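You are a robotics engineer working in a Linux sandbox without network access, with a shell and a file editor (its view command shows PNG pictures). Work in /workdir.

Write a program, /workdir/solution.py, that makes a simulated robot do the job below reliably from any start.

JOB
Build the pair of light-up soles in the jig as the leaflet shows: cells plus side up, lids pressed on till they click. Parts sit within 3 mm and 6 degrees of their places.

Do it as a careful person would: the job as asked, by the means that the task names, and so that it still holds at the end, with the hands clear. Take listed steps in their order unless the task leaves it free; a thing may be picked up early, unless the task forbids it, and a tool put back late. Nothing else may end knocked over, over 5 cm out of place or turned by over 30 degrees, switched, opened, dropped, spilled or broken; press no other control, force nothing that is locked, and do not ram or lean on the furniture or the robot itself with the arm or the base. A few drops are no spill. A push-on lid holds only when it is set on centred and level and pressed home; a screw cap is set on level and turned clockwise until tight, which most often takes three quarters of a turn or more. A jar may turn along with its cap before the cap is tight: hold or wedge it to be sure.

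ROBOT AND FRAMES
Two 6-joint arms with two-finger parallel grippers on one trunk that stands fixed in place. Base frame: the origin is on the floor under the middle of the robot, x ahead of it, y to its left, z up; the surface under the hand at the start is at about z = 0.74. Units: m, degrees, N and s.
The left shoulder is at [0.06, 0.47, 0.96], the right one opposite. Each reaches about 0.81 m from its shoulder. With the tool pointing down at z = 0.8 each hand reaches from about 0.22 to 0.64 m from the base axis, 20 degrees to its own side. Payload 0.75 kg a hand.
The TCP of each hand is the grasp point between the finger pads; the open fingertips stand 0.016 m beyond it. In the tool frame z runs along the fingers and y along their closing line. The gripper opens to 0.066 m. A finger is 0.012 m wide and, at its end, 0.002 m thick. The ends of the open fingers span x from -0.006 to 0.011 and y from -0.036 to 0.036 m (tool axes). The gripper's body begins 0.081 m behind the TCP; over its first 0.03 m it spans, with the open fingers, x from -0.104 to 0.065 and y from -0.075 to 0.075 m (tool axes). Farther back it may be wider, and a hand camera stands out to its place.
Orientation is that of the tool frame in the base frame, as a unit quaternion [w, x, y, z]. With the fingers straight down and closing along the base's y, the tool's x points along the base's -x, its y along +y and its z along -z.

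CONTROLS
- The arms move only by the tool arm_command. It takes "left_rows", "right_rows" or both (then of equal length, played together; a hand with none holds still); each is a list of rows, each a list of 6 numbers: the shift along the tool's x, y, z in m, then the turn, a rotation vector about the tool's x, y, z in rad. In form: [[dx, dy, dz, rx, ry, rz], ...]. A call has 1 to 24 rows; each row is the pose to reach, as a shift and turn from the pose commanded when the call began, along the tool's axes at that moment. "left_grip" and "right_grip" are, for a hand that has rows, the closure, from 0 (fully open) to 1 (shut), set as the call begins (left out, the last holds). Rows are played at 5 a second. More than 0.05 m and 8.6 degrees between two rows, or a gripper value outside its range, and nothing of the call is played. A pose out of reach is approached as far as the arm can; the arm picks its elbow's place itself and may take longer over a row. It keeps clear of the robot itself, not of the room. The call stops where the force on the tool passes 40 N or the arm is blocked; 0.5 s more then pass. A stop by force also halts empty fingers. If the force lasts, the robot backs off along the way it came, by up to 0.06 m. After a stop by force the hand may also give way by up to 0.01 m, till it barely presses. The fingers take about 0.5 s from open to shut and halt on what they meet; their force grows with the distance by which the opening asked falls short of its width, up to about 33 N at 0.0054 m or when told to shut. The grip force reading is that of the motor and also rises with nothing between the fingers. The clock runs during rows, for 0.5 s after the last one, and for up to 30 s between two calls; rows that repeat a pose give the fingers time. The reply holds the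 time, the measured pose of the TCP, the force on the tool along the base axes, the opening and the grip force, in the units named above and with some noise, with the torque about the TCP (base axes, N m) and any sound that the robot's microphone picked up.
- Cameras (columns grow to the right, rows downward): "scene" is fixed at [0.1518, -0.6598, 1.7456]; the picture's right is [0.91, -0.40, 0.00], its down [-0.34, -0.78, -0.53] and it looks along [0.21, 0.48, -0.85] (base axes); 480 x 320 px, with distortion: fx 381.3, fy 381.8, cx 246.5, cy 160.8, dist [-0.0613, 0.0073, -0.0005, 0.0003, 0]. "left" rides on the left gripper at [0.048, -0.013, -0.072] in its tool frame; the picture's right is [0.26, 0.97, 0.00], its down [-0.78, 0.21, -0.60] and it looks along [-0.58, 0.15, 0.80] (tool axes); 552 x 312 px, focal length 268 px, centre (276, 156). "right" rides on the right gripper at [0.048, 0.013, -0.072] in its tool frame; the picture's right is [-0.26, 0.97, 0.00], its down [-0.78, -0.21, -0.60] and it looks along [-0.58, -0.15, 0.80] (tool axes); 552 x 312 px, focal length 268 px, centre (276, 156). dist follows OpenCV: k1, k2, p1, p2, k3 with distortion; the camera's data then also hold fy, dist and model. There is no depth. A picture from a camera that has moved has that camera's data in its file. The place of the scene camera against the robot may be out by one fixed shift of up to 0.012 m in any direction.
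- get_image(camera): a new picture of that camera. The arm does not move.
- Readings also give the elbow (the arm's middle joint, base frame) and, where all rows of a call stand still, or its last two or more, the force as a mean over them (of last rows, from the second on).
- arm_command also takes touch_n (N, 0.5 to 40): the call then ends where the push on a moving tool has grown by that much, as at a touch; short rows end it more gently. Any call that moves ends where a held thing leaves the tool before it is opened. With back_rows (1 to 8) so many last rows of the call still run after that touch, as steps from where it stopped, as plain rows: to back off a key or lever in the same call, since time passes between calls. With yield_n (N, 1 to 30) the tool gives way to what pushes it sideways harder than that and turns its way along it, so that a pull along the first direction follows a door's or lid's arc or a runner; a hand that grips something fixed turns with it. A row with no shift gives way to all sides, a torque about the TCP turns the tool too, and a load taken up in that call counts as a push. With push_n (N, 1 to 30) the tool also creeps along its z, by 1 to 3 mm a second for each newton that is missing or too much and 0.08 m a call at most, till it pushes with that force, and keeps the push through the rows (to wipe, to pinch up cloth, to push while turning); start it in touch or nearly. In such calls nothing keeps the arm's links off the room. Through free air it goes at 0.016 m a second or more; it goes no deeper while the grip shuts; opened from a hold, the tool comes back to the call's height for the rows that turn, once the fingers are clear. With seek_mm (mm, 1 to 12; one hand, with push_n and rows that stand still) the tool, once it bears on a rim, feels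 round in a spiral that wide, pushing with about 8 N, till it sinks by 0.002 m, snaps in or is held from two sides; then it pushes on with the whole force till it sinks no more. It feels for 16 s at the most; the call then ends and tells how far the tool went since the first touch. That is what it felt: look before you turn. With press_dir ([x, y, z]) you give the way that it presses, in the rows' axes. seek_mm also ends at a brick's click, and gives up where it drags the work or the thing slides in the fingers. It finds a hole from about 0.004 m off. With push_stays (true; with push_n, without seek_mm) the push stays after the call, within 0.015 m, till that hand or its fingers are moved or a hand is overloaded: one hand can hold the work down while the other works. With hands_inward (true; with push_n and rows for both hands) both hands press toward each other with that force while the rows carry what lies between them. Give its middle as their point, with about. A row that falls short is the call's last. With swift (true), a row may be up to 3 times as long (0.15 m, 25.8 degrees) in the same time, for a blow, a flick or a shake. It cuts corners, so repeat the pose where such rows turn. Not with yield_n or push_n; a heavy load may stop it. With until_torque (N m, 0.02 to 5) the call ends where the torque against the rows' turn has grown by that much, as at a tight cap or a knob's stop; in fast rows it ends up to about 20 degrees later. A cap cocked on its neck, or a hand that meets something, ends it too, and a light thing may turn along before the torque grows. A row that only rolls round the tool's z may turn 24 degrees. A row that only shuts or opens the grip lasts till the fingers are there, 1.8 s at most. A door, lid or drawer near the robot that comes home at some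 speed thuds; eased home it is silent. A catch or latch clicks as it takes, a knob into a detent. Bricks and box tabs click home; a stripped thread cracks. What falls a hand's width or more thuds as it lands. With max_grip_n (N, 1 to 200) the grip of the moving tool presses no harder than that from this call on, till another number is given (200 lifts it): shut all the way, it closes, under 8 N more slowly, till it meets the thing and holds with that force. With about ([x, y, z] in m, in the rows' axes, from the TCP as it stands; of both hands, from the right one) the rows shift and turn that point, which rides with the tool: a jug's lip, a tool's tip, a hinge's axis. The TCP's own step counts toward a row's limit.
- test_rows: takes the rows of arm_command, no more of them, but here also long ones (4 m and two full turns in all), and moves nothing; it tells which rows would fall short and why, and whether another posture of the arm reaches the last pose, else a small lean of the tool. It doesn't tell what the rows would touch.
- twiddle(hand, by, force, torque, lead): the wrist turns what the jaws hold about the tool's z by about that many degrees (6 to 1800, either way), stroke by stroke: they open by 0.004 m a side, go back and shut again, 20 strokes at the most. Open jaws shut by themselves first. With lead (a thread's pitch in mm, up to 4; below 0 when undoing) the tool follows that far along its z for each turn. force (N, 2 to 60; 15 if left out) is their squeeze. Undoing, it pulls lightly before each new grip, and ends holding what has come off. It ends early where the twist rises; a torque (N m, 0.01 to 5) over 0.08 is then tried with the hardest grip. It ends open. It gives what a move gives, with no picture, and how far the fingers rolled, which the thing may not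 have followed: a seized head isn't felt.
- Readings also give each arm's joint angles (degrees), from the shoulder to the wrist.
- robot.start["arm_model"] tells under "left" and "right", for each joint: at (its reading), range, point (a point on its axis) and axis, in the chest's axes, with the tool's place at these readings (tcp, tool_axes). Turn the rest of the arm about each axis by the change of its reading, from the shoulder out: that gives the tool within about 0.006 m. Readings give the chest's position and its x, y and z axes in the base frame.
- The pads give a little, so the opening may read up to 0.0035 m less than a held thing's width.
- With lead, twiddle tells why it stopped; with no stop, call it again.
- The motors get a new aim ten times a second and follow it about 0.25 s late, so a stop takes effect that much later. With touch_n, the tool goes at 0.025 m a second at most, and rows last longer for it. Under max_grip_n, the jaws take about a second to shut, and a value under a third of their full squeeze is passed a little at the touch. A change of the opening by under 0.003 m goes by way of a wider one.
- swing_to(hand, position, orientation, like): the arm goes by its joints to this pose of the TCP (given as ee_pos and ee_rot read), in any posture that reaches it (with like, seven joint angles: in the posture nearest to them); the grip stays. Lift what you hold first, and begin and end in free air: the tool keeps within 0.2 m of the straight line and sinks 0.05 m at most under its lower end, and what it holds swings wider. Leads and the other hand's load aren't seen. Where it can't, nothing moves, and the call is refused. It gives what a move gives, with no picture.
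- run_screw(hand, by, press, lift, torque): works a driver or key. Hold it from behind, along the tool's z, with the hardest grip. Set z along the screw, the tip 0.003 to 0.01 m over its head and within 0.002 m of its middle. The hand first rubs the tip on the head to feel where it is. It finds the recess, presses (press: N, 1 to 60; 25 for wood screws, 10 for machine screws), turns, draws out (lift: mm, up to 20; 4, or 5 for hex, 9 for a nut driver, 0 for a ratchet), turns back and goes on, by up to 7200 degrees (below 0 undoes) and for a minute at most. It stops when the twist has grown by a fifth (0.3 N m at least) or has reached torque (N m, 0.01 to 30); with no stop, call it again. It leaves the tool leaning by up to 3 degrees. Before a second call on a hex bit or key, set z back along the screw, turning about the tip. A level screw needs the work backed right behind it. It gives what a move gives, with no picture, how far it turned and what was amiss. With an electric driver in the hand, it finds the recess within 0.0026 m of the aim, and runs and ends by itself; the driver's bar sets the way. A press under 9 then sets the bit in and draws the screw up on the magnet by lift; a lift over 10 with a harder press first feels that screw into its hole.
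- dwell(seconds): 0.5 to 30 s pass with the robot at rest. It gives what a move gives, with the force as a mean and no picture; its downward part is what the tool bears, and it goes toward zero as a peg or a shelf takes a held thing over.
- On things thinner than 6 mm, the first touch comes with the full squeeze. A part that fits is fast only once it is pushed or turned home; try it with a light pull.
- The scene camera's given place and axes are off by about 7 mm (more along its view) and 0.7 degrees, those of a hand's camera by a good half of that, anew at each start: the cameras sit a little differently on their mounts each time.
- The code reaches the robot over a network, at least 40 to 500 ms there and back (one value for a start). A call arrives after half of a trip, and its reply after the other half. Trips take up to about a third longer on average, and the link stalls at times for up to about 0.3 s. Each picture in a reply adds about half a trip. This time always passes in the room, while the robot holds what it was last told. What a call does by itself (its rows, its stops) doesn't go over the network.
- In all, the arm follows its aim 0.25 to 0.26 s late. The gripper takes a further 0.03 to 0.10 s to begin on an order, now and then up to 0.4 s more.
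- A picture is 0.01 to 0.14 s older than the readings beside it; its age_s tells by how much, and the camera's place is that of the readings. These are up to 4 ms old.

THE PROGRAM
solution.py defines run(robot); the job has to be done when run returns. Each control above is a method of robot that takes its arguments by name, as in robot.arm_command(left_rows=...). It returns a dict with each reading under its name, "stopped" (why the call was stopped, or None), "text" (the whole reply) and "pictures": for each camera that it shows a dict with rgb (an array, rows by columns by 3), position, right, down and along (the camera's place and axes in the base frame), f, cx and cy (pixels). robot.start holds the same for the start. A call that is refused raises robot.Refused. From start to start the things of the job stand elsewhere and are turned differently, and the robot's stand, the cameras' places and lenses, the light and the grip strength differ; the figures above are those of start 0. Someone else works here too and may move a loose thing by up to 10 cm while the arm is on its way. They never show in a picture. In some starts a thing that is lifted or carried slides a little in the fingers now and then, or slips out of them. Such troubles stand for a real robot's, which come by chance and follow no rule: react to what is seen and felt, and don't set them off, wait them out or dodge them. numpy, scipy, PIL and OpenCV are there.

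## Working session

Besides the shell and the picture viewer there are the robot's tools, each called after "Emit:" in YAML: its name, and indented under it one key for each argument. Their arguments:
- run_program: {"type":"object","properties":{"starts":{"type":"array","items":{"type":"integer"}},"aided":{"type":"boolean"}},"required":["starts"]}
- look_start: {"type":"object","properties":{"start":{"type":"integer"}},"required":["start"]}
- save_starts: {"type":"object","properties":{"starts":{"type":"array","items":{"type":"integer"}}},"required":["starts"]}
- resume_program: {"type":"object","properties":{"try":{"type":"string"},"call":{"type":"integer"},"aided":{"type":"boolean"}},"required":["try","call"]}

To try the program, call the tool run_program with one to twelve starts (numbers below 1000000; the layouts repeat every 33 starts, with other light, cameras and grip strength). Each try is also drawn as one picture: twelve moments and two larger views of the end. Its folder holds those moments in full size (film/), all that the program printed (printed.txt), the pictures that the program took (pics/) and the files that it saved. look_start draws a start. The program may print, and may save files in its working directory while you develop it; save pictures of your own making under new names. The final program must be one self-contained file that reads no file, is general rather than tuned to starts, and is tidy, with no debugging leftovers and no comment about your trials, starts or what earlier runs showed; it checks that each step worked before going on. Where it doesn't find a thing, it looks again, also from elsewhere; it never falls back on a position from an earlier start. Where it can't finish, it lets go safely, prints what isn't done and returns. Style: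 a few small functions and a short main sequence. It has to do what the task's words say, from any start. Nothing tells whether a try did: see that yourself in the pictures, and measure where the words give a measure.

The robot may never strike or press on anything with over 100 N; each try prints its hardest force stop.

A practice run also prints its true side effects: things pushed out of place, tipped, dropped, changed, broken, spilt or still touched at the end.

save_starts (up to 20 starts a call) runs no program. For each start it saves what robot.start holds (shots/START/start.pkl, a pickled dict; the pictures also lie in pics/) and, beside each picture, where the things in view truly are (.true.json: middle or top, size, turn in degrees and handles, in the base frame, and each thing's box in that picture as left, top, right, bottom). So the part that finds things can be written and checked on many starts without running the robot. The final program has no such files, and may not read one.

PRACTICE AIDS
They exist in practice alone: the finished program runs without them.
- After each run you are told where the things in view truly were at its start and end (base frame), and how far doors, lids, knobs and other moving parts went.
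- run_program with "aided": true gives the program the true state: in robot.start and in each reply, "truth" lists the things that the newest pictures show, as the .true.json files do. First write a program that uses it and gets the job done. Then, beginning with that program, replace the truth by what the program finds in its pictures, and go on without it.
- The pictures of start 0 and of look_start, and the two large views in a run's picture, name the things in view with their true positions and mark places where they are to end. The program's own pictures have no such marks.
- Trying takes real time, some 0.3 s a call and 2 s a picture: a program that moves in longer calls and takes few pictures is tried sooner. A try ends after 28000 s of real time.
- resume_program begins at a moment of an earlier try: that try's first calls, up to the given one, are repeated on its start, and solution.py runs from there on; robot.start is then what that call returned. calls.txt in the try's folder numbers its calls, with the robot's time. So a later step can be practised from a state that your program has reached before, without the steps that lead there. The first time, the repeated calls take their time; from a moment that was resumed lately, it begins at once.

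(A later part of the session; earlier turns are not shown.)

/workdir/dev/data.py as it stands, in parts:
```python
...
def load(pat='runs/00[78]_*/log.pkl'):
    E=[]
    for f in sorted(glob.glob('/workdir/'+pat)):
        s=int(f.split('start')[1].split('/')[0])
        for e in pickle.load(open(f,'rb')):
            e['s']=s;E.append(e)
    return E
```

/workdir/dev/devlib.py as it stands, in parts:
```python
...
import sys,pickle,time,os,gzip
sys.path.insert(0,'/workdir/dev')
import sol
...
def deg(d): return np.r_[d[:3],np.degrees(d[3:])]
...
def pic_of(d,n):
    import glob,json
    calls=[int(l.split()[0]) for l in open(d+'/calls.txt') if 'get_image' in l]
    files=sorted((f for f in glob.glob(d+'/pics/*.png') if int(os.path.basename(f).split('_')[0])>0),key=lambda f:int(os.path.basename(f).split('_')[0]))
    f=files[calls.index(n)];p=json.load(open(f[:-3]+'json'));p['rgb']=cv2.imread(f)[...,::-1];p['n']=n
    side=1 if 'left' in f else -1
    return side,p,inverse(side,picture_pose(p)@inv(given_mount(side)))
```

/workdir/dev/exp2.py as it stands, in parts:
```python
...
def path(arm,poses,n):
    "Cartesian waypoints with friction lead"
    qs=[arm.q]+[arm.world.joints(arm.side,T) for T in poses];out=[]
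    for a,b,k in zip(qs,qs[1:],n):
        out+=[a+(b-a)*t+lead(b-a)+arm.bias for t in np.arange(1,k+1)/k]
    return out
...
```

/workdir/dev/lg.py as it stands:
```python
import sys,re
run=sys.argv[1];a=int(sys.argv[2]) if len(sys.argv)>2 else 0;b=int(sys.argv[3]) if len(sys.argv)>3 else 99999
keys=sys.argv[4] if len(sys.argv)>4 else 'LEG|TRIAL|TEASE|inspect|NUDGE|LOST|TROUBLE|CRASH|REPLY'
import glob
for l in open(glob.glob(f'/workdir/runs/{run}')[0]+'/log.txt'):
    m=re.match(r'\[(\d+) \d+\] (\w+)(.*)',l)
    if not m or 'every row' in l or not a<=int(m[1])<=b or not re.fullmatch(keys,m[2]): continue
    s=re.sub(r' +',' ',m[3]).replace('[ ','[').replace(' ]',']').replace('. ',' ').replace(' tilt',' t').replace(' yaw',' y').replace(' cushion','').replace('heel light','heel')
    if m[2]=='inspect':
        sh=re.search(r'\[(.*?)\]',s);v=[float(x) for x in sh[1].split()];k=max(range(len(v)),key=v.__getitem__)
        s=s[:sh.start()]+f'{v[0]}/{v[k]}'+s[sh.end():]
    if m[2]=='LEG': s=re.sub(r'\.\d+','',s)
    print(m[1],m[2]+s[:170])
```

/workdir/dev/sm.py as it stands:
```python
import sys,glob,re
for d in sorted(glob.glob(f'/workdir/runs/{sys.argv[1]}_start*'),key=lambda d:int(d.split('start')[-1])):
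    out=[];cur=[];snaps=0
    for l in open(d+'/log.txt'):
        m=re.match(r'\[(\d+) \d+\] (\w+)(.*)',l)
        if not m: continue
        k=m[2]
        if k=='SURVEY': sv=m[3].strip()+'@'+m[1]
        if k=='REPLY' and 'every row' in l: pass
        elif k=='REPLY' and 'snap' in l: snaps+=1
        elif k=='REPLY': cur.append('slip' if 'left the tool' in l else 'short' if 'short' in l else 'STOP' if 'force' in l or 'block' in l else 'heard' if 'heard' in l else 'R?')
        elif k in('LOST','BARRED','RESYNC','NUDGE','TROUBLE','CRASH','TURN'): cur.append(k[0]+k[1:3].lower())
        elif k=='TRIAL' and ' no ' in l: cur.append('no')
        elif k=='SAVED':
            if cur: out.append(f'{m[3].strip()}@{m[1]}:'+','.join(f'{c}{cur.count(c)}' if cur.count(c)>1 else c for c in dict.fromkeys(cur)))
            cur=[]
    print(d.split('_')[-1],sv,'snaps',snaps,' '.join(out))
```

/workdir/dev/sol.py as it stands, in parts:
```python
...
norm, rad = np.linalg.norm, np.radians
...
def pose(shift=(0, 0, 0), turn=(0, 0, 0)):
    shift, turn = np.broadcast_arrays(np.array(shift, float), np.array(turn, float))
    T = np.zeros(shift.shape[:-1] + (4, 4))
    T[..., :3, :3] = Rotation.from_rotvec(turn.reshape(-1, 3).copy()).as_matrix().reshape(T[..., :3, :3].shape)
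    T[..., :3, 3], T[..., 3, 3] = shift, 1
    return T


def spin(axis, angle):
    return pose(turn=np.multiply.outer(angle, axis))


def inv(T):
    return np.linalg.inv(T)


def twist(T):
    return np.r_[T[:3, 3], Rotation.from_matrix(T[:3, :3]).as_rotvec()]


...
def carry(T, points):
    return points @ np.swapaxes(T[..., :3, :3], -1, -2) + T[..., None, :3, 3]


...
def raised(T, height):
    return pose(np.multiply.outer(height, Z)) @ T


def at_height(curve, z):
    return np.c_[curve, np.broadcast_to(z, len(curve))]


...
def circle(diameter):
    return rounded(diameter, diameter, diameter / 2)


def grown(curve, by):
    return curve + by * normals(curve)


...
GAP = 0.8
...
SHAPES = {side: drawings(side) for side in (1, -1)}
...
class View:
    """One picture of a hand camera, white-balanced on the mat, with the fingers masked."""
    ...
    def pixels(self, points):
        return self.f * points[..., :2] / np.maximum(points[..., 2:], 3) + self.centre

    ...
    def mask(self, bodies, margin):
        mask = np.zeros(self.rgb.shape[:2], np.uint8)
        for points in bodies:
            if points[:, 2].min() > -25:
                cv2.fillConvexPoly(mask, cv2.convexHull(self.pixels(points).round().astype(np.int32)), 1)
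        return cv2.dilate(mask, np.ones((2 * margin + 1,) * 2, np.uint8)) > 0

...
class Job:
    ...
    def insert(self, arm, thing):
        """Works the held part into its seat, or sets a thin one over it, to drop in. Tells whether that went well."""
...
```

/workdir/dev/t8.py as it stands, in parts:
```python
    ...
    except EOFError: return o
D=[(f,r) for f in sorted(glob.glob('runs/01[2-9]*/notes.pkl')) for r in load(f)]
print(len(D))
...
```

Emit:
run_program:
  starts: [133,142,134,136,138,139,141,144,145,147]
  aided: true

```text
start 133: the program ran to its end; ended at 1186 s after 763 calls; force stops 0; side effects: none; picture: runs/031_start133/film.png
truly, at the start (base frame, m): left outsole middle [0.41, 0.323, 0.747], turned -90.0 degrees; left midsole middle [0.463, -0.187, 0.749], turned -90.0 degrees; left ball cushion middle [0.511, 0.461, 0.744], turned -90.0 degrees; left toe cushion middle [0.257, -0.081, 0.744], turned -85.0 degrees; shank middle [0.372, 0.441, 0.744], turned 162.0 degrees; heel light middle [0.341, 0.502, 0.748], turned 100.0 degrees; coin cell middle [0.668, 0.472, 0.758], turned -70.0 degrees; right outsole middle [0.425, -0.049, 0.747], turned -93.0 degrees; right midsole middle [0.629, 0.57, 0.749], turned 77.0 degrees; right ball cushion middle [0.365, -0.311, 0.744], turned -150.0 degrees; right toe cushion middle [0.256, 0.055, 0.744], turned 157.0 degrees; shank middle [0.53, -0.297, 0.744], turned -68.0 degrees; heel light middle [0.266, -0.141, 0.748], turned 79.0 degrees; coin cell middle [0.61, -0.288, 0.758], turned -85.0 degrees; cell lid middle [0.267, 0.484, 0.745], turned -72.0 degrees; cell lid middle [0.615, -0.209, 0.745], turned -169.0 degrees
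truly, at the end (base frame, m): left outsole middle [0.436, 0.178, 0.755], turned -90.0 degrees; left midsole middle [0.436, 0.178, 0.761], turned -90.0 degrees; left ball cushion middle [0.467, 0.178, 0.768], turned -89.0 degrees; left toe cushion middle [0.505, 0.177, 0.768], turned -90.0 degrees; shank middle [0.424, 0.178, 0.769], turned -91.0 degrees; heel light middle [0.378, 0.178, 0.76], turned 90.0 degrees; coin cell middle [0.378, 0.178, 0.763], turned -42.0 degrees; right outsole middle [0.435, 0.072, 0.755], turned -90.0 degrees; right midsole middle [0.436, 0.072, 0.761], turned -90.0 degrees; right ball cushion middle [0.466, 0.072, 0.768], turned -90.0 degrees; right toe cushion middle [0.504, 0.072, 0.768], turned -90.0 degrees; shank middle [0.422, 0.072, 0.769], turned 91.0 degrees; heel light middle [0.377, 0.072, 0.76], turned -90.0 degrees; cell lid middle [0.378, 0.178, 0.77], turned -23.0 degrees; cell lid middle [0.377, 0.072, 0.77], turned -180.0 degrees; cell rest middle [0.61, -0.288, 0.748], turned -85.0 degrees

start 142: the program ran to its end; ended at 1535 s after 906 calls; force stops 0; side effects: none; picture: runs/031_start142/film.png
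truly, at the start (base frame, m): left outsole middle [0.632, 0.2, 0.747], turned -103.0 degrees; left midsole middle [0.6, -0.275, 0.749], turned -88.0 degrees; left ball cushion middle [0.427, 0.209, 0.744], turned 178.0 degrees; left toe cushion middle [0.4, -0.431, 0.744], turned -89.0 degrees; shank middle [0.375, 0.32, 0.744], turned 37.0 degrees; heel light middle [0.524, 0.402, 0.748], turned 155.0 degrees; coin cell middle [0.749, 0.304, 0.758], turned -90.0 degrees; right outsole middle [0.682, -0.107, 0.747], turned -18.0 degrees; right midsole middle [0.574, 0.319, 0.749], turned -85.0 degrees; right ball cushion middle [0.33, -0.39, 0.744], turned 80.0 degrees; right toe cushion middle [0.363, 0.024, 0.744], turned 86.0 degrees; shank middle [0.422, -0.313, 0.744], turned 89.0 degrees; coin cell middle [0.58, -0.36, 0.758], turned -106.0 degrees; cell lid middle [0.617, 0.447, 0.745], turned 166.0 degrees; cell lid middle [0.357, -0.152, 0.745], turned 113.0 degrees; cell rest middle [0.58, -0.36, 0.748], turned -106.0 degrees
truly, at the end (base frame, m): left outsole middle [0.534, 0.077, 0.755], turned -90.0 degrees; left midsole middle [0.534, 0.077, 0.761], turned -90.0 degrees; left ball cushion middle [0.565, 0.077, 0.768], turned -90.0 degrees; left toe cushion middle [0.602, 0.076, 0.768], turned -90.0 degrees; shank middle [0.521, 0.077, 0.769], turned 89.0 degrees; heel light middle [0.475, 0.077, 0.76], turned 89.0 degrees; right outsole middle [0.534, -0.028, 0.755], turned -90.0 degrees; right midsole middle [0.534, -0.028, 0.761], turned -90.0 degrees; right ball cushion middle [0.565, -0.029, 0.768], turned -90.0 degrees; right toe cushion middle [0.602, -0.028, 0.768], turned -90.0 degrees; shank middle [0.521, -0.027, 0.769], turned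 -90.0 degrees; heel light middle [0.475, -0.028, 0.76], turned 89.0 degrees; cell lid middle [0.475, 0.077, 0.77], turned 64.0 degrees; cell lid middle [0.475, -0.028, 0.77], turned 23.0 degrees; cell rest middle [0.58, -0.36, 0.748], turned -106.0 degrees

start 134: the program ran to its end; ended at 701 s after 386 calls; force stops 0; side effects: none; picture: runs/031_start134/film.png
truly, at the start (base frame, m): left outsole middle [0.442, 0.12, 0.747], turned -91.0 degrees; left midsole middle [0.398, -0.587, 0.749], turned -82.0 degrees; left ball cushion middle [0.249, -0.003, 0.744], turned 1.0 degrees; left toe cushion middle [0.598, -0.256, 0.744], turned 119.0 degrees; shank middle [0.376, 0.393, 0.744], turned 90.0 degrees; heel light middle [0.458, 0.416, 0.748], turned 57.0 degrees; coin cell middle [0.556, 0.334, 0.758], turned -103.0 degrees; right outsole middle [0.362, -0.355, 0.747], turned 178.0 degrees; right midsole middle [0.471, 0.222, 0.749], turned -88.0 degrees; right ball cushion middle [0.264, -0.169, 0.744], turned 67.0 degrees; right toe cushion middle [0.384, 0.317, 0.744], turned -176.0 degrees; shank middle [0.256, -0.293, 0.744], turned 0.0 degrees; heel light middle [0.703, -0.34, 0.748], turned -37.0 degrees; coin cell middle [0.526, -0.428, 0.758], turned -93.0 degrees; cell lid middle [0.267, 0.146, 0.745], turned 160.0 degrees; cell lid middle [0.49, -0.339, 0.745], turned 171.0 degrees
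truly, at the end (base frame, m): left outsole middle [0.436, -0.023, 0.755], turned -90.0 degrees; left midsole middle [0.436, -0.023, 0.761], turned -89.0 degrees; left ball cushion middle [0.249, -0.003, 0.744], turned 1.0 degrees; left toe cushion middle [0.598, -0.256, 0.744], turned 119.0 degrees; shank middle [0.424, -0.023, 0.769], turned -90.0 degrees; heel light middle [0.458, 0.416, 0.748], turned 57.0 degrees; coin cell middle [0.556, 0.334, 0.758], turned -103.0 degrees; right outsole middle [0.434, -0.127, 0.755], turned -90.0 degrees; right midsole middle [0.434, -0.127, 0.761], turned -90.0 degrees; right ball cushion middle [0.264, -0.169, 0.744], turned 67.0 degrees; right toe cushion middle [0.384, 0.317, 0.744], turned -176.0 degrees; heel light middle [0.703, -0.34, 0.748], turned -37.0 degrees; coin cell middle [0.526, -0.428, 0.758], turned -93.0 degrees; cell lid middle [0.267, 0.146, 0.745], turned 160.0 degrees; cell lid middle [0.49, -0.339, 0.745], turned 171.0 degrees; cell rest middle [0.526, -0.428, 0.748], turned -93.0 degrees

start 136: the program ran to its end; ended at 652 s after 359 calls; force stops 0; side effects: none; picture: runs/031_start136/film.png
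truly, at the start (base frame, m): left outsole middle [0.563, 0.115, 0.747], turned -93.0 degrees; left midsole middle [0.406, -0.519, 0.749], turned -82.0 degrees; left ball cushion middle [0.306, 0.206, 0.744], turned -83.0 degrees; left toe cushion middle [0.597, -0.305, 0.744], turned -118.0 degrees; shank middle [0.28, -0.015, 0.744], turned -26.0 degrees; heel light middle [0.372, 0.277, 0.748], turned -178.0 degrees; coin cell middle [0.646, 0.316, 0.758], turned -93.0 degrees; right outsole middle [0.45, -0.359, 0.747], turned -77.0 degrees; right midsole middle [0.51, 0.261, 0.749], turned -63.0 degrees; right ball cushion middle [0.614, -0.115, 0.744], turned 9.0 degrees; right toe cushion middle [0.389, 0.093, 0.744], turned -169.0 degrees; shank middle [0.622, -0.49, 0.744], turned -15.0 degrees; heel light middle [0.289, -0.285, 0.748], turned -81.0 degrees; coin cell middle [0.563, -0.47, 0.758], turned -65.0 degrees; cell lid middle [0.317, 0.363, 0.745], turned -105.0 degrees; cell lid middle [0.661, -0.416, 0.745], turned 80.0 degrees
truly, at the end (base frame, m): left outsole middle [0.435, -0.023, 0.755], turned -90.0 degrees; left midsole middle [0.435, -0.024, 0.761], turned -90.0 degrees; left ball cushion middle [0.306, 0.206, 0.744], turned -83.0 degrees; left toe cushion middle [0.597, -0.305, 0.744], turned -118.0 degrees; shank middle [0.417, -0.025, 0.772], turned -87.0 degrees; right outsole middle [0.435, -0.128, 0.755], turned -90.0 degrees; right midsole middle [0.435, -0.128, 0.761], turned -90.0 degrees; right toe cushion middle [0.389, 0.093, 0.744], turned -169.0 degrees; heel light middle [0.289, -0.285, 0.748], turned -81.0 degrees; coin cell middle [0.563, -0.47, 0.758], turned -65.0 degrees; cell lid middle [0.661, -0.416,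 0.745], turned 80.0 degrees; cell rest middle [0.563, -0.47, 0.748], turned -65.0 degrees; cell rest middle [0.646, 0.316, 0.748], turned -93.0 degrees; tagged toddler shoe middle [0.464, 0.845, 0.766], turned -95.0 degrees

start 138: the program ran to its end; ended at 770 s after 580 calls; force stops 0; side effects: none; picture: runs/031_start138/film.png
truly, at the start (base frame, m): left outsole middle [0.448, 0.257, 0.747], turned -79.0 degrees; left midsole middle [0.438, -0.225, 0.749], turned -91.0 degrees; left ball cushion middle [0.339, 0.488, 0.744], turned 175.0 degrees; left toe cushion middle [0.304, -0.112, 0.744], turned 110.0 degrees; shank middle [0.509, 0.557, 0.744], turned -117.0 degrees; heel light middle [0.435, 0.524, 0.748], turned 74.0 degrees; coin cell middle [0.714, 0.349, 0.758], turned -95.0 degrees; right outsole middle [0.559, -0.102, 0.747], turned 96.0 degrees; right midsole middle [0.502, 0.408, 0.749], turned -119.0 degrees; right ball cushion middle [0.318, 0.094, 0.744], turned -49.0 degrees; right toe cushion middle [0.35, 0.357, 0.744], turned -170.0 degrees; shank middle [0.426, -0.334, 0.744], turned 1.0 degrees; heel light middle [0.425, -0.102, 0.748], turned -177.0 degrees; coin cell middle [0.527, -0.326, 0.758], turned -52.0 degrees; cell lid middle [0.28, 0.292, 0.745], turned 85.0 degrees; cell lid middle [0.297, -0.304, 0.745], turned 75.0 degrees
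truly, at the end (base frame, m): left outsole middle [0.484, 0.128, 0.755], turned -90.0 degrees; left midsole middle [0.485, 0.128, 0.761], turned -89.0 degrees; left ball cushion middle [0.339, 0.488, 0.744], turned 175.0 degrees; left toe cushion middle [0.304, -0.112, 0.744], turned 110.0 degrees; shank middle [0.472, 0.127, 0.769], turned -90.0 degrees; heel light middle [0.435, 0.524, 0.748], turned 74.0 degrees; right outsole middle [0.484, 0.023, 0.755], turned -90.0 degrees; right midsole middle [0.484, 0.023, 0.761], turned -90.0 degrees; right ball cushion middle [0.318, 0.094, 0.744], turned -49.0 degrees; right toe cushion middle [0.35, 0.357, 0.744], turned -170.0 degrees; shank middle [0.476, 0.023, 0.772], turned -89.0 degrees; heel light middle [0.425, -0.102, 0.748], turned -177.0 degrees; coin cell middle [0.527, -0.326, 0.758], turned -52.0 degrees; cell lid middle [0.28, 0.292, 0.745], turned 85.0 degrees; cell lid middle [0.297, -0.304, 0.745], turned 75.0 degrees; cell rest middle [0.527, -0.326, 0.748], turned -52.0 degrees

start 139: the program ran to its end; ended at 502 s after 328 calls; force stops 0; side effects: none; picture: runs/031_start139/film.png
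truly, at the start (base frame, m): left outsole middle [0.657, 0.213, 0.747], turned 39.0 degrees; left midsole middle [0.513, -0.221, 0.749], turned -99.0 degrees; left ball cushion middle [0.502, 0.452, 0.744], turned -173.0 degrees; left toe cushion middle [0.321, 0.202, 0.744], turned -83.0 degrees; shank middle [0.444, 0.232, 0.744], turned -144.0 degrees; heel light middle [0.392, 0.506, 0.748], turned 59.0 degrees; coin cell middle [0.595, 0.465, 0.758], turned -95.0 degrees; right outsole middle [0.599, -0.115, 0.747], turned -91.0 degrees; right midsole middle [0.447, 0.341, 0.749], turned -74.0 degrees; right ball cushion middle [0.329, -0.16, 0.744], turned -170.0 degrees; right toe cushion middle [0.694, 0.409, 0.744], turned 136.0 degrees; shank middle [0.335, -0.234, 0.744], turned 47.0 degrees; heel light middle [0.555, -0.39, 0.748], turned -165.0 degrees; coin cell middle [0.554, -0.313, 0.758], turned -95.0 degrees; cell lid middle [0.615, 0.55, 0.745], turned 127.0 degrees; cell lid middle [0.694, -0.291, 0.745], turned 123.0 degrees
truly, at the end (base frame, m): left outsole middle [0.485, 0.127, 0.755], turned -90.0 degrees; left midsole middle [0.485, 0.127, 0.761], turned -90.0 degrees; left ball cushion middle [0.502, 0.452, 0.744], turned -173.0 degrees; left toe cushion middle [0.321, 0.202, 0.744], turned -83.0 degrees; shank middle [0.472, 0.126, 0.769], turned -90.0 degrees; heel light middle [0.392, 0.506, 0.748], turned 59.0 degrees; coin cell middle [0.595, 0.465, 0.758], turned -95.0 degrees; right outsole middle [0.485, 0.023, 0.755], turned -90.0 degrees; right midsole middle [0.484, 0.023, 0.761], turned -90.0 degrees; right ball cushion middle [0.329, -0.16, 0.744], turned -170.0 degrees; right toe cushion middle [0.694, 0.409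, 0.744], turned 136.0 degrees; shank middle [0.471, 0.023, 0.769], turned -90.0 degrees; heel light middle [0.555, -0.39, 0.748], turned -165.0 degrees; cell lid middle [0.615, 0.55, 0.745], turned 127.0 degrees; cell rest middle [0.595, 0.465, 0.748], turned -95.0 degrees; cell rest middle [0.554, -0.313, 0.748], turned -95.0 degrees

start 141: the program ran to its end; ended at 494 s after 326 calls; force stops 0; side effects: none; picture: runs/031_start141/film.png
truly, at the start (base frame, m): left outsole middle [0.349, 0.237, 0.747], turned -70.0 degrees; left midsole middle [0.508, -0.3, 0.749], turned -79.0 degrees; left ball cushion middle [0.319, -0.165, 0.744], turned -24.0 degrees; left toe cushion middle [0.263, -0.074, 0.744], turned 44.0 degrees; shank middle [0.5, 0.349, 0.744], turned 141.0 degrees; heel light middle [0.359, 0.496, 0.748], turned -155.0 degrees; coin cell middle [0.511, 0.436, 0.758], turned -97.0 degrees; right outsole middle [0.529, -0.152, 0.747], turned -100.0 degrees; right midsole middle [0.708, 0.301, 0.749], turned 93.0 degrees; right ball cushion middle [0.266, 0.02, 0.744], turned 2.0 degrees; right toe cushion middle [0.543, 0.277, 0.744], turned 166.0 degrees; shank middle [0.596, -0.394, 0.744], turned -163.0 degrees; heel light middle [0.361, -0.275, 0.748], turned -108.0 degrees; coin cell middle [0.652, -0.326, 0.758], turned -81.0 degrees; cell lid middle [0.427, 0.522, 0.745], turned -13.0 degrees; cell lid middle [0.238, -0.229, 0.745], turned -53.0 degrees
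truly, at the end (base frame, m): left outsole middle [0.435, 0.077, 0.755], turned -90.0 degrees; left midsole middle [0.435, 0.076, 0.761], turned -90.0 degrees; left toe cushion middle [0.263, -0.074, 0.744], turned 44.0 degrees; shank middle [0.422, 0.076, 0.769], turned -89.0 degrees; heel light middle [0.359, 0.496, 0.748], turned -155.0 degrees; right outsole middle [0.434, -0.028, 0.755], turned -90.0 degrees; right midsole middle [0.434, -0.027, 0.761], turned -90.0 degrees; right ball cushion middle [0.266, 0.02, 0.744], turned 2.0 degrees; right toe cushion middle [0.543, 0.277, 0.744], turned 166.0 degrees; shank middle [0.417, -0.024, 0.775], turned 91.0 degrees; heel light middle [0.361, -0.275, 0.748], turned -108.0 degrees; coin cell middle [0.652, -0.326, 0.758], turned -81.0 degrees; cell rest middle [0.511, 0.436, 0.748], turned -97.0 degrees; cell rest middle [0.652, -0.326, 0.748], turned -81.0 degrees

start 144: the program ran to its end; ended at 508 s after 344 calls; force stops 0; side effects: none; picture: runs/031_start144/film.png
truly, at the start (base frame, m): left outsole middle [0.532, 0.261, 0.747], turned 92.0 degrees; left midsole middle [0.459, -0.2, 0.749], turned -92.0 degrees; left ball cushion middle [0.676, 0.271, 0.744], turned -127.0 degrees; left toe cushion middle [0.291, -0.278, 0.744], turned 59.0 degrees; shank middle [0.289, 0.178, 0.744], turned -10.0 degrees; heel light middle [0.534, 0.566, 0.748], turned -163.0 degrees; coin cell middle [0.711, 0.399, 0.758], turned -110.0 degrees; right outsole middle [0.506, -0.098, 0.747], turned -91.0 degrees; right midsole middle [0.577, 0.408, 0.749], turned -91.0 degrees; right ball cushion middle [0.293, -0.127, 0.744], turned -129.0 degrees; right toe cushion middle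 [0.433, 0.414, 0.744], turned 32.0 degrees; shank middle [0.3, -0.022, 0.744], turned -79.0 degrees; coin cell middle [0.575, -0.305, 0.758], turned -118.0 degrees; cell lid middle [0.399, 0.338, 0.745], turned 153.0 degrees; cell lid middle [0.671, -0.212, 0.745], turned -32.0 degrees; cell rest middle [0.575, -0.305, 0.748], turned -118.0 degrees
truly, at the end (base frame, m): left outsole middle [0.486, 0.127, 0.755], turned -90.0 degrees; left midsole middle [0.485, 0.127, 0.761], turned -90.0 degrees; left ball cushion middle [0.676, 0.271, 0.744], turned -127.0 degrees; left toe cushion middle [0.291, -0.278, 0.744], turned 59.0 degrees; shank middle [0.472, 0.126, 0.769], turned 91.0 degrees; heel light middle [0.534, 0.566, 0.748], turned -163.0 degrees; coin cell middle [0.711, 0.399, 0.758], turned -110.0 degrees; right outsole middle [0.485, 0.023, 0.755], turned -91.0 degrees; right midsole middle [0.485, 0.023, 0.761], turned -91.0 degrees; right ball cushion middle [0.293, -0.127, 0.744], turned -129.0 degrees; right toe cushion middle [0.433, 0.414, 0.744], turned 32.0 degrees; shank middle [0.472, 0.024, 0.769], turned -92.0 degrees; heel light middle [0.494, -0.377, 0.748], turned -141.0 degrees; cell lid middle [0.671, -0.212, 0.745], turned -32.0 degrees; cell rest middle [0.575, -0.305, 0.748], turned -118.0 degrees; cell rest middle [0.711, 0.399, 0.748], turned -110.0 degrees

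start 145: the program ran to its end; ended at 600 s after 369 calls; force stops 0; side effects: none; picture: runs/031_start145/film.png
truly, at the start (base frame, m): left outsole middle [0.565, 0.143, 0.747], turned 107.0 degrees; left midsole middle [0.477, -0.366, 0.749], turned -72.0 degrees; left ball cushion middle [0.397, 0.44, 0.744], turned 81.0 degrees; left toe cushion middle [0.306, -0.461, 0.744], turned 162.0 degrees; heel light middle [0.335, 0.183, 0.748], turned -3.0 degrees; coin cell middle [0.659, 0.343, 0.758], turned -82.0 degrees; right outsole middle [0.491, -0.219, 0.747], turned -94.0 degrees; right midsole middle [0.482, 0.281, 0.749], turned -97.0 degrees; right ball cushion middle [0.297, -0.01, 0.744], turned -40.0 degrees; right toe cushion middle [0.311, 0.327, 0.744], turned 154.0 degrees; shank middle [0.281, -0.21, 0.744], turned 44.0 degrees; heel light middle [0.55, -0.488, 0.748], turned 43.0 degrees; coin cell middle [0.625, -0.449, 0.758], turned -100.0 degrees; cell lid middle [0.683, 0.235, 0.745], turned 169.0 degrees; cell lid middle [0.629, -0.181, 0.745], turned 88.0 degrees
truly, at the end (base frame, m): left outsole middle [0.485, 0.028, 0.755], turned -90.0 degrees; left midsole middle [0.485, 0.028, 0.761], turned -90.0 degrees; left toe cushion middle [0.306, -0.461, 0.744], turned 162.0 degrees; shank middle [0.472, 0.028, 0.769], turned -91.0 degrees; heel light middle [0.335, 0.183, 0.748], turned -3.0 degrees; coin cell middle [0.659, 0.343, 0.758], turned -82.0 degrees; right outsole middle [0.485, -0.077, 0.755], turned -90.0 degrees; right midsole middle [0.485, -0.076, 0.761], turned -90.0 degrees; right ball cushion middle [0.297, -0.01, 0.744], turned -40.0 degrees; heel light middle [0.55, -0.488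, 0.748], turned 43.0 degrees; coin cell middle [0.625, -0.449, 0.758], turned -100.0 degrees; cell lid middle [0.683, 0.235, 0.745], turned 169.0 degrees; cell rest middle [0.625, -0.449, 0.748], turned -100.0 degrees; cell rest middle [0.659, 0.343, 0.748], turned -82.0 degrees

start 147: the program ran to its end; ended at 476 s after 295 calls; force stops 0; side effects: none; picture: runs/031_start147/film.png
truly, at the start (base frame, m): left outsole middle [0.491, 0.109, 0.747], turned -88.0 degrees; left midsole middle [0.596, -0.445, 0.749], turned -152.0 degrees; left toe cushion middle [0.602, -0.117, 0.744], turned 90.0 degrees; shank middle [0.27, -0.174, 0.744], turned 66.0 degrees; heel light middle [0.681, 0.257, 0.748], turned 48.0 degrees; coin cell middle [0.441, 0.357, 0.758], turned -81.0 degrees; right outsole middle [0.46, -0.264, 0.747], turned -86.0 degrees; right midsole middle [0.461, 0.219, 0.749], turned -98.0 degrees; right ball cushion middle [0.27, -0.23, 0.744], turned 17.0 degrees; shank middle [0.346, -0.53, 0.744], turned -164.0 degrees; heel light middle [0.245, -0.308, 0.748], turned -1.0 degrees; coin cell middle [0.4, -0.395, 0.758], turned -82.0 degrees; cell lid middle [0.268, 0.26, 0.745], turned -54.0 degrees; cell lid middle [0.423, -0.509, 0.745], turned 115.0 degrees; cell rest middle [0.4, -0.395, 0.748], turned -82.0 degrees; cell rest middle [0.441, 0.357, 0.748], turned -81.0 degrees
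truly, at the end (base frame, m): left outsole middle [0.435, -0.022, 0.755], turned -90.0 degrees; left midsole middle [0.435, -0.022, 0.761], turned -90.0 degrees; left ball cushion middle [0.287, 0.075, 0.744], turned 41.0 degrees; left toe cushion middle [0.602, -0.117, 0.744], turned 90.0 degrees; shank middle [0.422, -0.022, 0.769], turned -90.0 degrees; heel light middle [0.681, 0.257, 0.748], turned 48.0 degrees; right outsole middle [0.435, -0.127, 0.755], turned -90.0 degrees; right midsole middle [0.436, -0.126, 0.761], turned -90.0 degrees; right ball cushion middle [0.27, -0.23, 0.744], turned 17.0 degrees; right toe cushion middle [0.261, 0.169, 0.744], turned 134.0 degrees; shank middle [0.422, -0.126, 0.769], turned 90.0 degrees; heel light middle [0.245, -0.308, 0.748], turned -1.0 degrees; cell lid middle [0.423, -0.509, 0.745], turned 115.0 degrees; cell rest middle [0.4, -0.395, 0.748], turned -82.0 degrees
```

```bash
cd /workdir; python3 dev/sm.py 031; cat > dev/shdata.py <<'E'
import sys,glob,re;sys.path.insert(0,'/workdir/dev')
from devlib import *
out=[]
for d in sorted(glob.glob(f'/workdir/runs/{sys.argv[1]}_start*')):
    f=open(d+'/notes.pkl','rb')
    while True:
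        try: n=pickle.load(f)
        except EOFError: break
        if n[1]=='inspect' and n[6] is not None:
            _,_,kind,side,starts,views,goal,truth=n
            out.append(dict(run=d.split('/')[-1],n=n[0],kind=kind,side=side,starts=starts,goal=goal,truth=truth,views=[(pic_of(d,v[0])[1],)+v[1:] for v in views]))
pickle.dump(out,gzip.open(f'/workdir/runs/insp_{sys.argv[1]}.pkl.gz','wb',1)) if 0 else None
for k in set(o['kind'] for o in out):
    L=[o for o in out if o['kind']==k]
    for i in range(0,len(L),24): pickle.dump(L[i:i+24],gzip.open(f'/workdir/runs/insp_{sys.argv[1]}_{k.replace(" ","")}_{i:03d}.pkl.gz','wb',1))
print(len(out))
E
python3 dev/shdata.py 031; ls -la runs/insp*; for s in 134 136 138 139 141 144 145 147; do echo $s; python3 dev/lg.py 031_start$s 0 9999 | grep -v "sole\|LEG"; done
```

```text
start133 122222232@55 snaps 2 ballcushion1@256:Nud toecushion-1@390:Nud shank1@427:no shank-1@502:no2,Nud cell1@619:no2
start134 122222222@56 snaps 0 midsole1@155:no shank1@285:Nud2 shank-1@368:Los,Nud
start136 122222222@65 snaps 0 midsole1@163:no shank1@270:Nud2 shank-1@340:Los,Nud
start138 122222222@77 snaps 0 outsole1@188:no4 outsole-1@339:no4
start139 122222222@54 snaps 0 shank1@261:Nud2
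start141 122222222@58 snaps 0 midsole-1@250:Los
start142 122222222@76 snaps 2 ballcushion1@407:no,Nud2 shank1@581:no shank-1@618:no cell1@735:no cell-1@776:no
start144 122222222@61 snaps 0 shank1@262:Los shank-1@324:Nud2
start145 122222222@60 snaps 0 shank1@308:Nud3 shank-1@350:Nud
start147 122222222@55 snaps 0 shank-1@277:Nud
125
-rw-r--r-- 1 agent agent 10398199 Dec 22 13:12 runs/insp_031_ballcushion_000.pkl.gz
-rw-r--r-- 1 agent agent  3744045 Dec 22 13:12 runs/insp_031_cell_000.pkl.gz
-rw-r--r-- 1 agent agent  3720541 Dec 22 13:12 runs/insp_031_heellight_000.pkl.gz
-rw-r--r-- 1 agent agent   958364 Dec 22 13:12 runs/insp_031_lid_000.pkl.gz
-rw-r--r-- 1 agent agent 19070850 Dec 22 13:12 runs/insp_031_midsole_000.pkl.gz
-rw-r--r-- 1 agent agent 19283337 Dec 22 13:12 runs/insp_031_outsole_000.pkl.gz
-rw-r--r-- 1 agent agent 22445965 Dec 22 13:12 runs/insp_031_shank_000.pkl.gz
-rw-r--r-- 1 agent agent 22397005 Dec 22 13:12 runs/insp_031_shank_024.pkl.gz
-rw-r--r-- 1 agent agent  7667027 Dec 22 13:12 runs/insp_031_shank_048.pkl.gz
-rw-r--r-- 1 agent agent  8543628 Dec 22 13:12 runs/insp_031_toecushion_000.pkl.gz
134
239 TEASE shank [-4.5 -1 6.4 -0 -0.4 -0.9]
250 inspect shank 5.9/7.6 [-1.7 -0.3 4 -0.2 -16.8 0.] proud 6.44 <423 -22 z23-39 y-90 t29>
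259 NUDGE shank [-1 -0 -0.] 0.22 4.72 0
268 inspect shank 6.4/7.2 [-1.7 0.6 3.3 -0.1 0.3 -0.3] proud 3.39 <423 -22 z23-39 y-90 t29>
276 NUDGE shank [-0 1 -0.] 1.78 5.37 0
285 inspect shank 9.7/9.7 [0.1 0.1 0.1 -0.2 0.1 -0.2] proud 0.24 <424 -23 z24-33 y-90 t0>
293 LOST shank <256 -293 z0-9 y0 t0>
306 inspect shank 6.8/7.0 [0.8 -0.4 -1.2 -0.5 -13.5 -0.7] proud None <256 -293 z0-9 y0 t0>
343 TEASE shank [1.2 -2.6 7.4 2.6 0.4 -1.]
352 inspect shank 7.1/7.3 [0.2 -3.2 2.4 -8.7 -4.1 0.7] proud 5.77 <424 -126 z24-39 y-89 t9>
359 NUDGE shank [1 -0 0.] 3.03 3.01 0
368 inspect shank 9.6/9.6 [-0.1 0.1 0.2 0.1 0.8 -0.2] proud 0.33 <421 -126 z24-33 y-91 t0>
377 inspect shank 9.6/9.6 [0.1 -0.1 0.3 -0.1 -0.8 0.3] proud 0.44 <424 -23 z24-33 y-90 t0>
384 inspect shank 9.6/9.6 [-0 0.1 0.2 0.3 1.1 0.] proud 0.46 <421 -126 z24-33 y-91 t0>
136
229 TEASE shank [-1.6 -1.6 5.5 0 -0 4.]
240 inspect shank 7.5/7.5 [0.3 -0.1 1.6 -4.2 -0.3 1.2] proud 3.00 <417 -24 z24-40 y-91 t10>
246 NUDGE shank [-0.1 -1 0.] 0.60 4.87 0
254 inspect shank 8.1/8.1 [-0.2 -0 1.7 -4.5 -0.6 -1.1] proud 3.32 <417 -23 z24-40 y-92 t10>
262 NUDGE shank [-0.2 1 0.] 0.46 4.87 3
270 inspect shank 7.8/7.8 [0.6 0.3 1 -2.9 -0.1 -0.3] proud 2.00 <417 -25 z24-40 y-87 t10>
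279 LOST shank <620 -494 z0-9 y-13 t0>
293 inspect shank 8.7/8.9 [0.2 0.3 -1.2 -0.3 -3.7 -0.4] proud None <619 -493 z0-9 y-13 t0>
313 TEASE shank [-4.1 -2.5 7.9 -1.8 -0.1 -3.]
323 inspect shank 6.1/7.9 [-1.2 -0.3 3.3 -1.2 20 -1.] proud 6.42 <422 -128 z23-39 y-92 t26>
331 NUDGE shank [0 -1 -0.] 0.89 3.00 0
340 inspect shank 9.7/9.7 [-0 -0 0.2 -0.1 0.9 -0.1] proud 0.31 <422 -128 z24-33 y-90 t0>
348 inspect shank 7.9/7.9 [0 0.1 1.6 -3.6 0.2 -0.3] proud 2.81 <417 -25 z24-40 y-87 t10>
356 inspect shank 9.7/9.7 [-0 0 0.2 -0.3 1.3 -0.] proud 0.44 <422 -128 z24-33 y-90 t0>
138
474 TEASE shank [1.8 -4 6.6 -0.5 -0.1 -2.5]
486 inspect shank 9.5/9.5 [-0.1 -0 0.3 0.4 -1.5 0.2] proud 0.59 <472 127 z24-33 y-90 t0>
542 TEASE shank [-0.9 4.6 5.9 0.4 0.7 -0.9]
556 inspect shank 7.6/7.6 [-0.1 -0.1 1.3 4 -1.1 0.3] proud 2.75 <476 23 z24-40 y-89 t10>
567 inspect shank 9.6/9.6 [-0 -0 0.3 0.3 -1 0.1] proud 0.56 <472 127 z24-33 y-90 t0>
578 inspect shank 7.4/7.4 [-0 0.1 1.4 3.9 -0.2 -0.4] proud 2.76 <476 23 z24-40 y-89 t10>
139
217 TEASE shank [0.8 3 6.7 0 -0.1 -2.3]
228 inspect shank 8.4/8.4 [0.2 -0 1.8 4.7 0.3 -1.1] proud 3.48 <470 126 z24-39 y-92 t9>
235 NUDGE shank [-0.1 1 0.] 0.61 3.00 0
244 inspect shank 7.6/7.6 [-0.5 -0.2 1.7 5 3 0.8] proud 3.69 <471 125 z24-39 y-90 t9>
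252 NUDGE shank [-0 -1 0.] 0.47 3.00 3
261 inspect shank 9.6/9.6 [0.5 0.3 0.3 0.2 -0.8 -0.1] proud 0.49 <472 126 z24-33 y-90 t0>
297 TEASE shank [0.8 0.9 4 0.1 -1.1 -0.2]
309 inspect shank 9.8/9.8 [-0.7 -0.8 0 -0.1 0.9 0.2] proud 0.17 <471 23 z24-33 y-90 t0>
317 inspect shank 9.4/9.4 [-0 0.1 0.4 0.2 -0.6 0.] proud 0.52 <472 126 z24-33 y-90 t0>
326 inspect shank 9.7/9.7 [0 0 0.3 -0.6 0.1 -0.5] proud 0.50 <471 23 z24-33 y-90 t0>
141
270 TEASE shank [-1.9 -2 6.5 0.1 -0.3 -1.3]
280 inspect shank 9.8/9.8 [-0 0.1 0.3 0.4 -0.7 0.] proud 0.53 <422 76 z24-33 y-89 t0>
299 TEASE shank [-3.2 -3.8 6.7 0.2 -0.5 0.5]
309 inspect shank 7.0/7.0 [1.4 1.5 -0.4 1.1 3 0.2] proud 0.43 <417 -24 z30-39 y91 t0>
316 inspect shank 9.7/9.7 [-0.1 0 0.4 0.6 0.4 0.4] proud 0.65 <422 76 z24-33 y-89 t0>
324 inspect shank 7.1/7.1 [1.4 1.7 -0.6 1.1 3.4 0.3] proud 0.25 <417 -24 z30-39 y91 t0>
144
215 LOST shank <313 81 z0-9 y-6 t0>
230 inspect shank 8.3/8.6 [0.5 0.1 0.3 -0.3 5.1 0.4] proud None <313 81 z0-9 y-6 t0>
252 TEASE shank [0.7 -2 6.5 2 1.5 -0.4]
262 inspect shank 9.7/9.7 [0 -0.3 0.2 -0.5 -0.1 -0.] proud 0.42 <472 126 z24-33 y91 t0>
278 TEASE shank [-0.8 -2 7 7.1 -7.6 3.9]
290 inspect shank 8.3/8.3 [-0.3 -0.2 1.6 -5.1 0 -1.] proud 3.32 <470 23 z24-39 y-92 t9>
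297 NUDGE shank [-0.4 0.9 0.] 0.41 4.87 0
305 inspect shank 8.1/8.1 [0.3 -0.2 1.3 -4.3 -2.3 0.4] proud 3.01 <470 22 z24-39 y-90 t9>
315 NUDGE shank [-0.2 -1 0.] 0.33 3.00 3
324 inspect shank 9.6/9.6 [-0.8 -0.1 0.3 -0 1 -0.5] proud 0.49 <472 24 z24-33 y-92 t0>
333 inspect shank 9.9/9.9 [0.1 -0.1 0.2 -0 -0.6 0.] proud 0.27 <472 126 z24-33 y91 t0>
342 inspect shank 9.7/9.7 [-0 -0.1 0.3 -0.2 0.8 -0.5] proud 0.45 <472 24 z24-33 y-92 t0>
145
246 TEASE shank [-2.9 3.7 5.5 0 0.2 -1.4]
257 inspect shank 5.6/6.5 [1.7 0.4 -0.3 -0.6 -24.1 -0.7] proud 3.23 <468 25 z30-39 y-91 t0>
263 NUDGE shank [-0 1 0.] 1.20 3.00 0
272 inspect shank 5.3/6.6 [-2.4 1.4 5.8 -0.5 -0.7 -0.5] proud 6.04 <468 24 z30-39 y-91 t0>
281 NUDGE shank [0 -1 -0.] 2.37 7.30 3
290 inspect shank 7.8/7.8 [0.7 0.1 1.6 4.5 -0.8 0.1] proud 3.20 <469 28 z24-39 y-88 t10>
298 NUDGE shank [-0.2 -1 -0.] 0.12 3.00 3
308 inspect shank 9.6/9.6 [0.2 -0 0.3 0.3 -1.5 -0.1] proud 0.62 <472 28 z24-33 y-91 t0>
326 TEASE shank [1.2 -2.8 6.8 0.2 -0.1 0.4]
336 inspect shank 8.2/8.2 [0.3 0.2 2.3 -5.8 0.9 0.9] proud 4.41 <470 -76 z24-39 y-89 t9>
342 NUDGE shank [-0 -1 -0.] 0.51 4.87 0
350 inspect shank 9.8/9.8 [0.1 -0.1 0.2 0 0 -0.2] proud 0.25 <473 -76 z24-33 y-91 t0>
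359 inspect shank 9.7/9.7 [-0.1 0.1 0.3 0.2 1.2 0.2] proud 0.47 <472 28 z24-33 y-91 t0>
366 inspect shank 9.8/9.8 [0 -0 0.2 -0.3 0.1 -0.2] proud 0.33 <473 -76 z24-33 y-91 t0>
147
227 TEASE shank [3 0.6 6.1 0 0 -1.1]
236 inspect shank 9.7/9.7 [0.1 -0.1 0.4 0.1 -1.2 0.2] proud 0.54 <422 -22 z24-33 y-90 t0>
253 TEASE shank [-0 -3.3 7.4 -0.3 -0.1 1.8]
262 inspect shank 7.6/7.6 [0.2 -0.2 1.5 -5.3 -1.9 0.2] proud 3.50 <425 -125 z24-39 y89 t9>
269 NUDGE shank [0.5 0.8 0.] 0.25 3.00 0
277 inspect shank 9.9/9.9 [0.1 -0 0.2 -0.3 -0.5 0.] proud 0.35 <422 -126 z24-33 y90 t0>
285 inspect shank 9.7/9.7 [0.1 -0.1 0.3 -0.1 -0.5 0.1] proud 0.43 <422 -22 z24-33 y-90 t0>
292 inspect shank 9.8/9.8 [-0 0 0.1 0.1 1.5 -0.2] proud 0.37 <422 -126 z24-33 y90 t0>
```

```bash
cd /workdir; cat > dev/t20.py <<'E'
import sys,glob,re;sys.path.insert(0,'/workdir/dev')
from devlib import *
D=[o for f in sorted(glob.glob('runs/insp_03*_shank_*.gz')) for o in pickle.load(gzip.open(f))]
def perches(shape, depth):
    x, y, yaw = np.mgrid[-7.5:7.6:1.25, -10:10.1:1.25, -12:13:4].reshape(3, -1)
    beside = pose(np.c_[x, y, 0 * x], np.outer(rad(yaw), Z))
    found = [pose()[None], raised(beside, depth)]
    for way in np.r_[np.eye(3)[:2], -np.eye(3)[:2]]:
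        half, out = (shape.rim @ way[:2]).max(), beside[:, :3, 3] @ way
        fits = (out > 1) & (norm(np.cross(beside[:, :3, 3], way), axis=1) < 1.3) & (abs(yaw) < 5)
        lean = np.arctan2(depth, 2 * half + GAP - out[fits])
        found.append(beside[fits] @ pose(-half * way) @ spin(np.cross(way, Z), lean) @ pose(half * way))
    return np.concatenate(found)
def jut(views,shape,goal,depth):
    poses=perches(shape,depth)
    hulls=np.maximum(carry(poses,shape.hull),[-np.inf,-np.inf,depth])
    gains=np.zeros(len(poses))
    for view in views:
        M=inv(view.camera)@goal
        pocket,around=(view.mask([carry(M,at_height(grown(shape.rim,by),depth))],0) for by in (GAP+0.8,8))
        white=np.percentile(view.light[around&~pocket],75)
        worth=np.clip((0.5-view.light/white)*4,-1,1)*~(pocket|view.fingers)*(M[2,3]/view.f)**2
        gains+=[worth[view.mask([hull],0)].sum() for hull in carry(M,hulls)]
    k=gains.argmax()
    return poses[k],gains[k]/len(views),len(poses)
ims=[]
for o in D:
    views=[]
    for p,cam,mount,width in o['views']:
        v=View(p,mount,width);v.camera=cam;views.append(v)
    shape=SHAPES[1]['shank'];t0=time.process_time()
    T,g,n=jut(views,shape,o['goal'],5.85)
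    c=(o['goal']@T@pose(4.5*Z))[:3,3]-(o['goal']@pose(4.5*Z))[:3,3]
    print(o['run'][-3:],o['n'],'gain %.0f'%g,c,deg(twist(T))[3:],o['truth'],'%.1f'%(time.process_time()-t0),n)
    if 'z24-33' not in o['truth']:
        for v in views:
            M=inv(v.camera)@o['goal'];u=v.pixels(M[:3,3]);k=85/(v.f*32/M[2,3]);A=np.array([[k,0,85-k*u[0]],[0,k,85-k*u[1]]])
            im=cv2.warpAffine(np.uint8(v.rgb.clip(0,255))[...,::-1],A,(170,170),flags=cv2.INTER_CUBIC)
            for p in v.pixels(carry(M@T,shape.points[::2])): cv2.circle(im,tuple(((A@np.r_[p,1])*16).astype(int)),9,(0,255,0),-1,cv2.LINE_AA,4)
            cv2.putText(im,o['run'][-3:]+' %d'%o['n'],(2,12),0,.4,(0,0,255),1);ims.append(im)
while len(ims)%9: ims.append(ims[0]*0)
cv2.imwrite('v/a.png',np.vstack([np.hstack(ims[i:i+9]) for i in range(0,len(ims),9)]))
E
python3 dev/t20.py
```

```text
133 427 gain 0 [0. 0. 0.] [0. 0. 0.] <423 177 z24-33 yaw-91 tilt0> 0.9 1800
133 487 gain 0 [-1.2 -0.8  2.5] [ 0.  20.6  0. ] <420 73 z24-39 yaw92 tilt9> 0.9 1800
133 502 gain 0 [-1.4 -0.8  2.5] [ 0.7 20.6 -4. ] <420 74 z24-39 yaw92 tilt9> 0.9 1800
133 752 gain 0 [0. 0. 0.] [0. 0. 0.] <424 178 z24-33 yaw-91 tilt0> 0.9 1800
133 759 gain 0 [0. 0. 0.] [0. 0. 0.] <422 72 z24-33 yaw91 tilt0> 0.9 1800
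134 250 gain 11 [-0.   1.2  2.9] [ 0.  24.1  0. ] <423 -22 z23-39 yaw-90 tilt29> 0.6 1800
134 268 gain 9 [-0.   1.2  2.9] [ 0.  24.1  0. ] <423 -22 z23-39 yaw-90 tilt29> 0.5 1800
134 285 gain 0 [0. 0. 0.] [0. 0. 0.] <424 -23 z24-33 yaw-90 tilt0> 0.8 1800
134 352 gain 10 [ 1.6 -0.   3. ] [-8.7  0.   0. ] <424 -126 z24-39 yaw-89 tilt9> 0.8 1800
134 368 gain 0 [0. 0. 0.] [0. 0. 0.] <421 -126 z24-33 yaw-91 tilt0> 1.0 1800
134 377 gain 0 [0. 0. 0.] [0. 0. 0.] <424 -23 z24-33 yaw-90 tilt0> 1.0 1800
134 384 gain 0 [0. 0. 0.] [0. 0. 0.] <421 -126 z24-33 yaw-91 tilt0> 0.6 1800
136 240 gain 27 [-4.   0.1  3.2] [-9.3 -0.3  4. ] <417 -24 z24-40 yaw-91 tilt10> 0.6 1800
136 254 gain 27 [-4.  -0.1  3.2] [-9.3  0.3 -4. ] <417 -23 z24-40 yaw-92 tilt10> 0.7 1800
136 270 gain 33 [-5.2  0.1  3.3] [-9.7 -0.3  4. ] <417 -25 z24-40 yaw-87 tilt10> 0.7 1800
136 323 gain 3 [ 0.  -0.2  2.7] [ 0.  22.3  0. ] <422 -128 z23-39 yaw-92 tilt26> 0.6 1800
136 340 gain 0 [0. 0. 0.] [0. 0. 0.] <422 -128 z24-33 yaw-90 tilt0> 0.9 1800
136 348 gain 31 [-4.   0.1  3.2] [-9.3 -0.3  4. ] <417 -25 z24-40 yaw-87 tilt10> 0.9 1800
136 356 gain 0 [0. 0. 0.] [0. 0. 0.] <422 -128 z24-33 yaw-90 tilt0> 0.9 1800
138 486 gain 0 [0. 0. 0.] [0. 0. 0.] <472 127 z24-33 yaw-90 tilt0> 0.9 1800
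138 556 gain 33 [ 4.  -0.   3.2] [9.3 0.3 4. ] <476 23 z24-40 yaw-89 tilt10> 0.9 1800
138 567 gain 0 [0. 0. 0.] [0. 0. 0.] <472 127 z24-33 yaw-90 tilt0> 0.9 1800
138 578 gain 34 [ 4.  -0.   3.2] [9.3 0.3 4. ] <476 23 z24-40 yaw-89 tilt10> 0.9 1800
139 228 gain 2 [-1.6 -0.1  3. ] [ 8.7 -0.3 -4. ] <470 126 z24-39 yaw-92 tilt9> 0.9 1800
139 244 gain 0 [0. 0. 0.] [0. 0. 0.] <471 125 z24-39 yaw-90 tilt9> 0.9 1800
139 261 gain 0 [0. 0. 0.] [0. 0. 0.] <472 126 z24-33 yaw-90 tilt0> 0.9 1800
139 309 gain 0 [0. 0. 0.] [0. 0. 0.] <471 23 z24-33 yaw-90 tilt0> 0.5 1800
139 317 gain 0 [0. 0. 0.] [0. 0. 0.] <472 126 z24-33 yaw-90 tilt0> 0.6 1800
139 326 gain 0 [0. 0. 0.] [0. 0. 0.] <471 23 z24-33 yaw-90 tilt0> 0.5 1800
141 280 gain 0 [0. 0. 0.] [0. 0. 0.] <422 76 z24-33 yaw-89 tilt0> 0.5 1800
141 309 gain 66 [-3.7  2.5  5.9] [0. 0. 0.] <417 -24 z30-39 yaw91 tilt0> 0.5 1800
141 316 gain 0 [0. 0. 0.] [0. 0. 0.] <422 76 z24-33 yaw-89 tilt0> 0.5 1800
141 324 gain 74 [-3.7  2.5  5.9] [0. 0. 0.] <417 -24 z30-39 yaw91 tilt0> 0.5 1800
142 581 gain 0 [0. 0. 0.] [0. 0. 0.] <521 77 z24-33 yaw91 tilt0> 0.6 1800
142 618 gain 0 [0. 0. 0.] [0. 0. 0.] <521 -27 z24-33 yaw-91 tilt0> 0.5 1800
142 893 gain 0 [0. 0. 0.] [0. 0. 0.] <521 77 z24-33 yaw89 tilt0> 0.6 1800
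142 901 gain 0 [0. 0. 0.] [0. 0. 0.] <521 -27 z24-33 yaw-90 tilt0> 0.6 1800
144 262 gain 0 [0. 0. 0.] [0. 0. 0.] <472 126 z24-33 yaw91 tilt0> 0.5 1800
144 290 gain 1 [-1.2  0.8  2.5] [  0.  -20.6   0. ] <470 23 z24-39 yaw-92 tilt9> 0.5 1800
144 305 gain 0 [0. 0. 0.] [0. 0. 0.] <470 22 z24-39 yaw-90 tilt9> 0.5 1800
144 324 gain 0 [0. 0. 0.] [0. 0. 0.] <472 24 z24-33 yaw-92 tilt0> 0.5 1800
144 333 gain 0 [0. 0. 0.] [0. 0. 0.] <472 126 z24-33 yaw91 tilt0> 0.5 1800
144 342 gain 0 [0. 0. 0.] [0. 0. 0.] <472 24 z24-33 yaw-92 tilt0> 0.6 1800
145 257 gain 32 [-3.7 -1.3  5.9] [0. 0. 0.] <468 25 z30-39 yaw-91 tilt0> 0.7 1800
145 272 gain 44 [-3.7 -1.3  5.9] [0. 0. 0.] <468 24 z30-39 yaw-91 tilt0> 0.6 1800
145 290 gain 8 [-2.8 -0.1  3.1] [9. 0. 0.] <469 28 z24-39 yaw-88 tilt10> 0.6 1800
145 308 gain 0 [0. 0. 0.] [0. 0. 0.] <472 28 z24-33 yaw-91 tilt0> 0.7 1800
145 336 gain 1 [-1.4  0.8  2.5] [  0.7 -20.6   4. ] <470 -76 z24-39 yaw-89 tilt9> 0.7 1800
145 350 gain 0 [0. 0. 0.] [0. 0. 0.] <473 -76 z24-33 yaw-91 tilt0> 0.8 1800
145 359 gain 0 [0. 0. 0.] [0. 0. 0.] <472 28 z24-33 yaw-91 tilt0> 0.7 1800
145 366 gain 0 [0. 0. 0.] [0. 0. 0.] <473 -76 z24-33 yaw-91 tilt0> 0.9 1800
147 236 gain 0 [0. 0. 0.] [0. 0. 0.] <422 -22 z24-33 yaw-90 tilt0> 0.9 1800
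147 262 gain 8 [1.6 0.  3. ] [-8.7  0.   0. ] <425 -125 z24-39 yaw89 tilt9> 0.9 1800
147 277 gain 0 [0. 0. 0.] [0. 0. 0.] <422 -126 z24-33 yaw90 tilt0> 0.9 1800
147 285 gain 0 [0. 0. 0.] [0. 0. 0.] <422 -22 z24-33 yaw-90 tilt0> 0.8 1800
147 292 gain 0 [0. 0. 0.] [0. 0. 0.] <422 -126 z24-33 yaw90 tilt0> 0.9 1800
```

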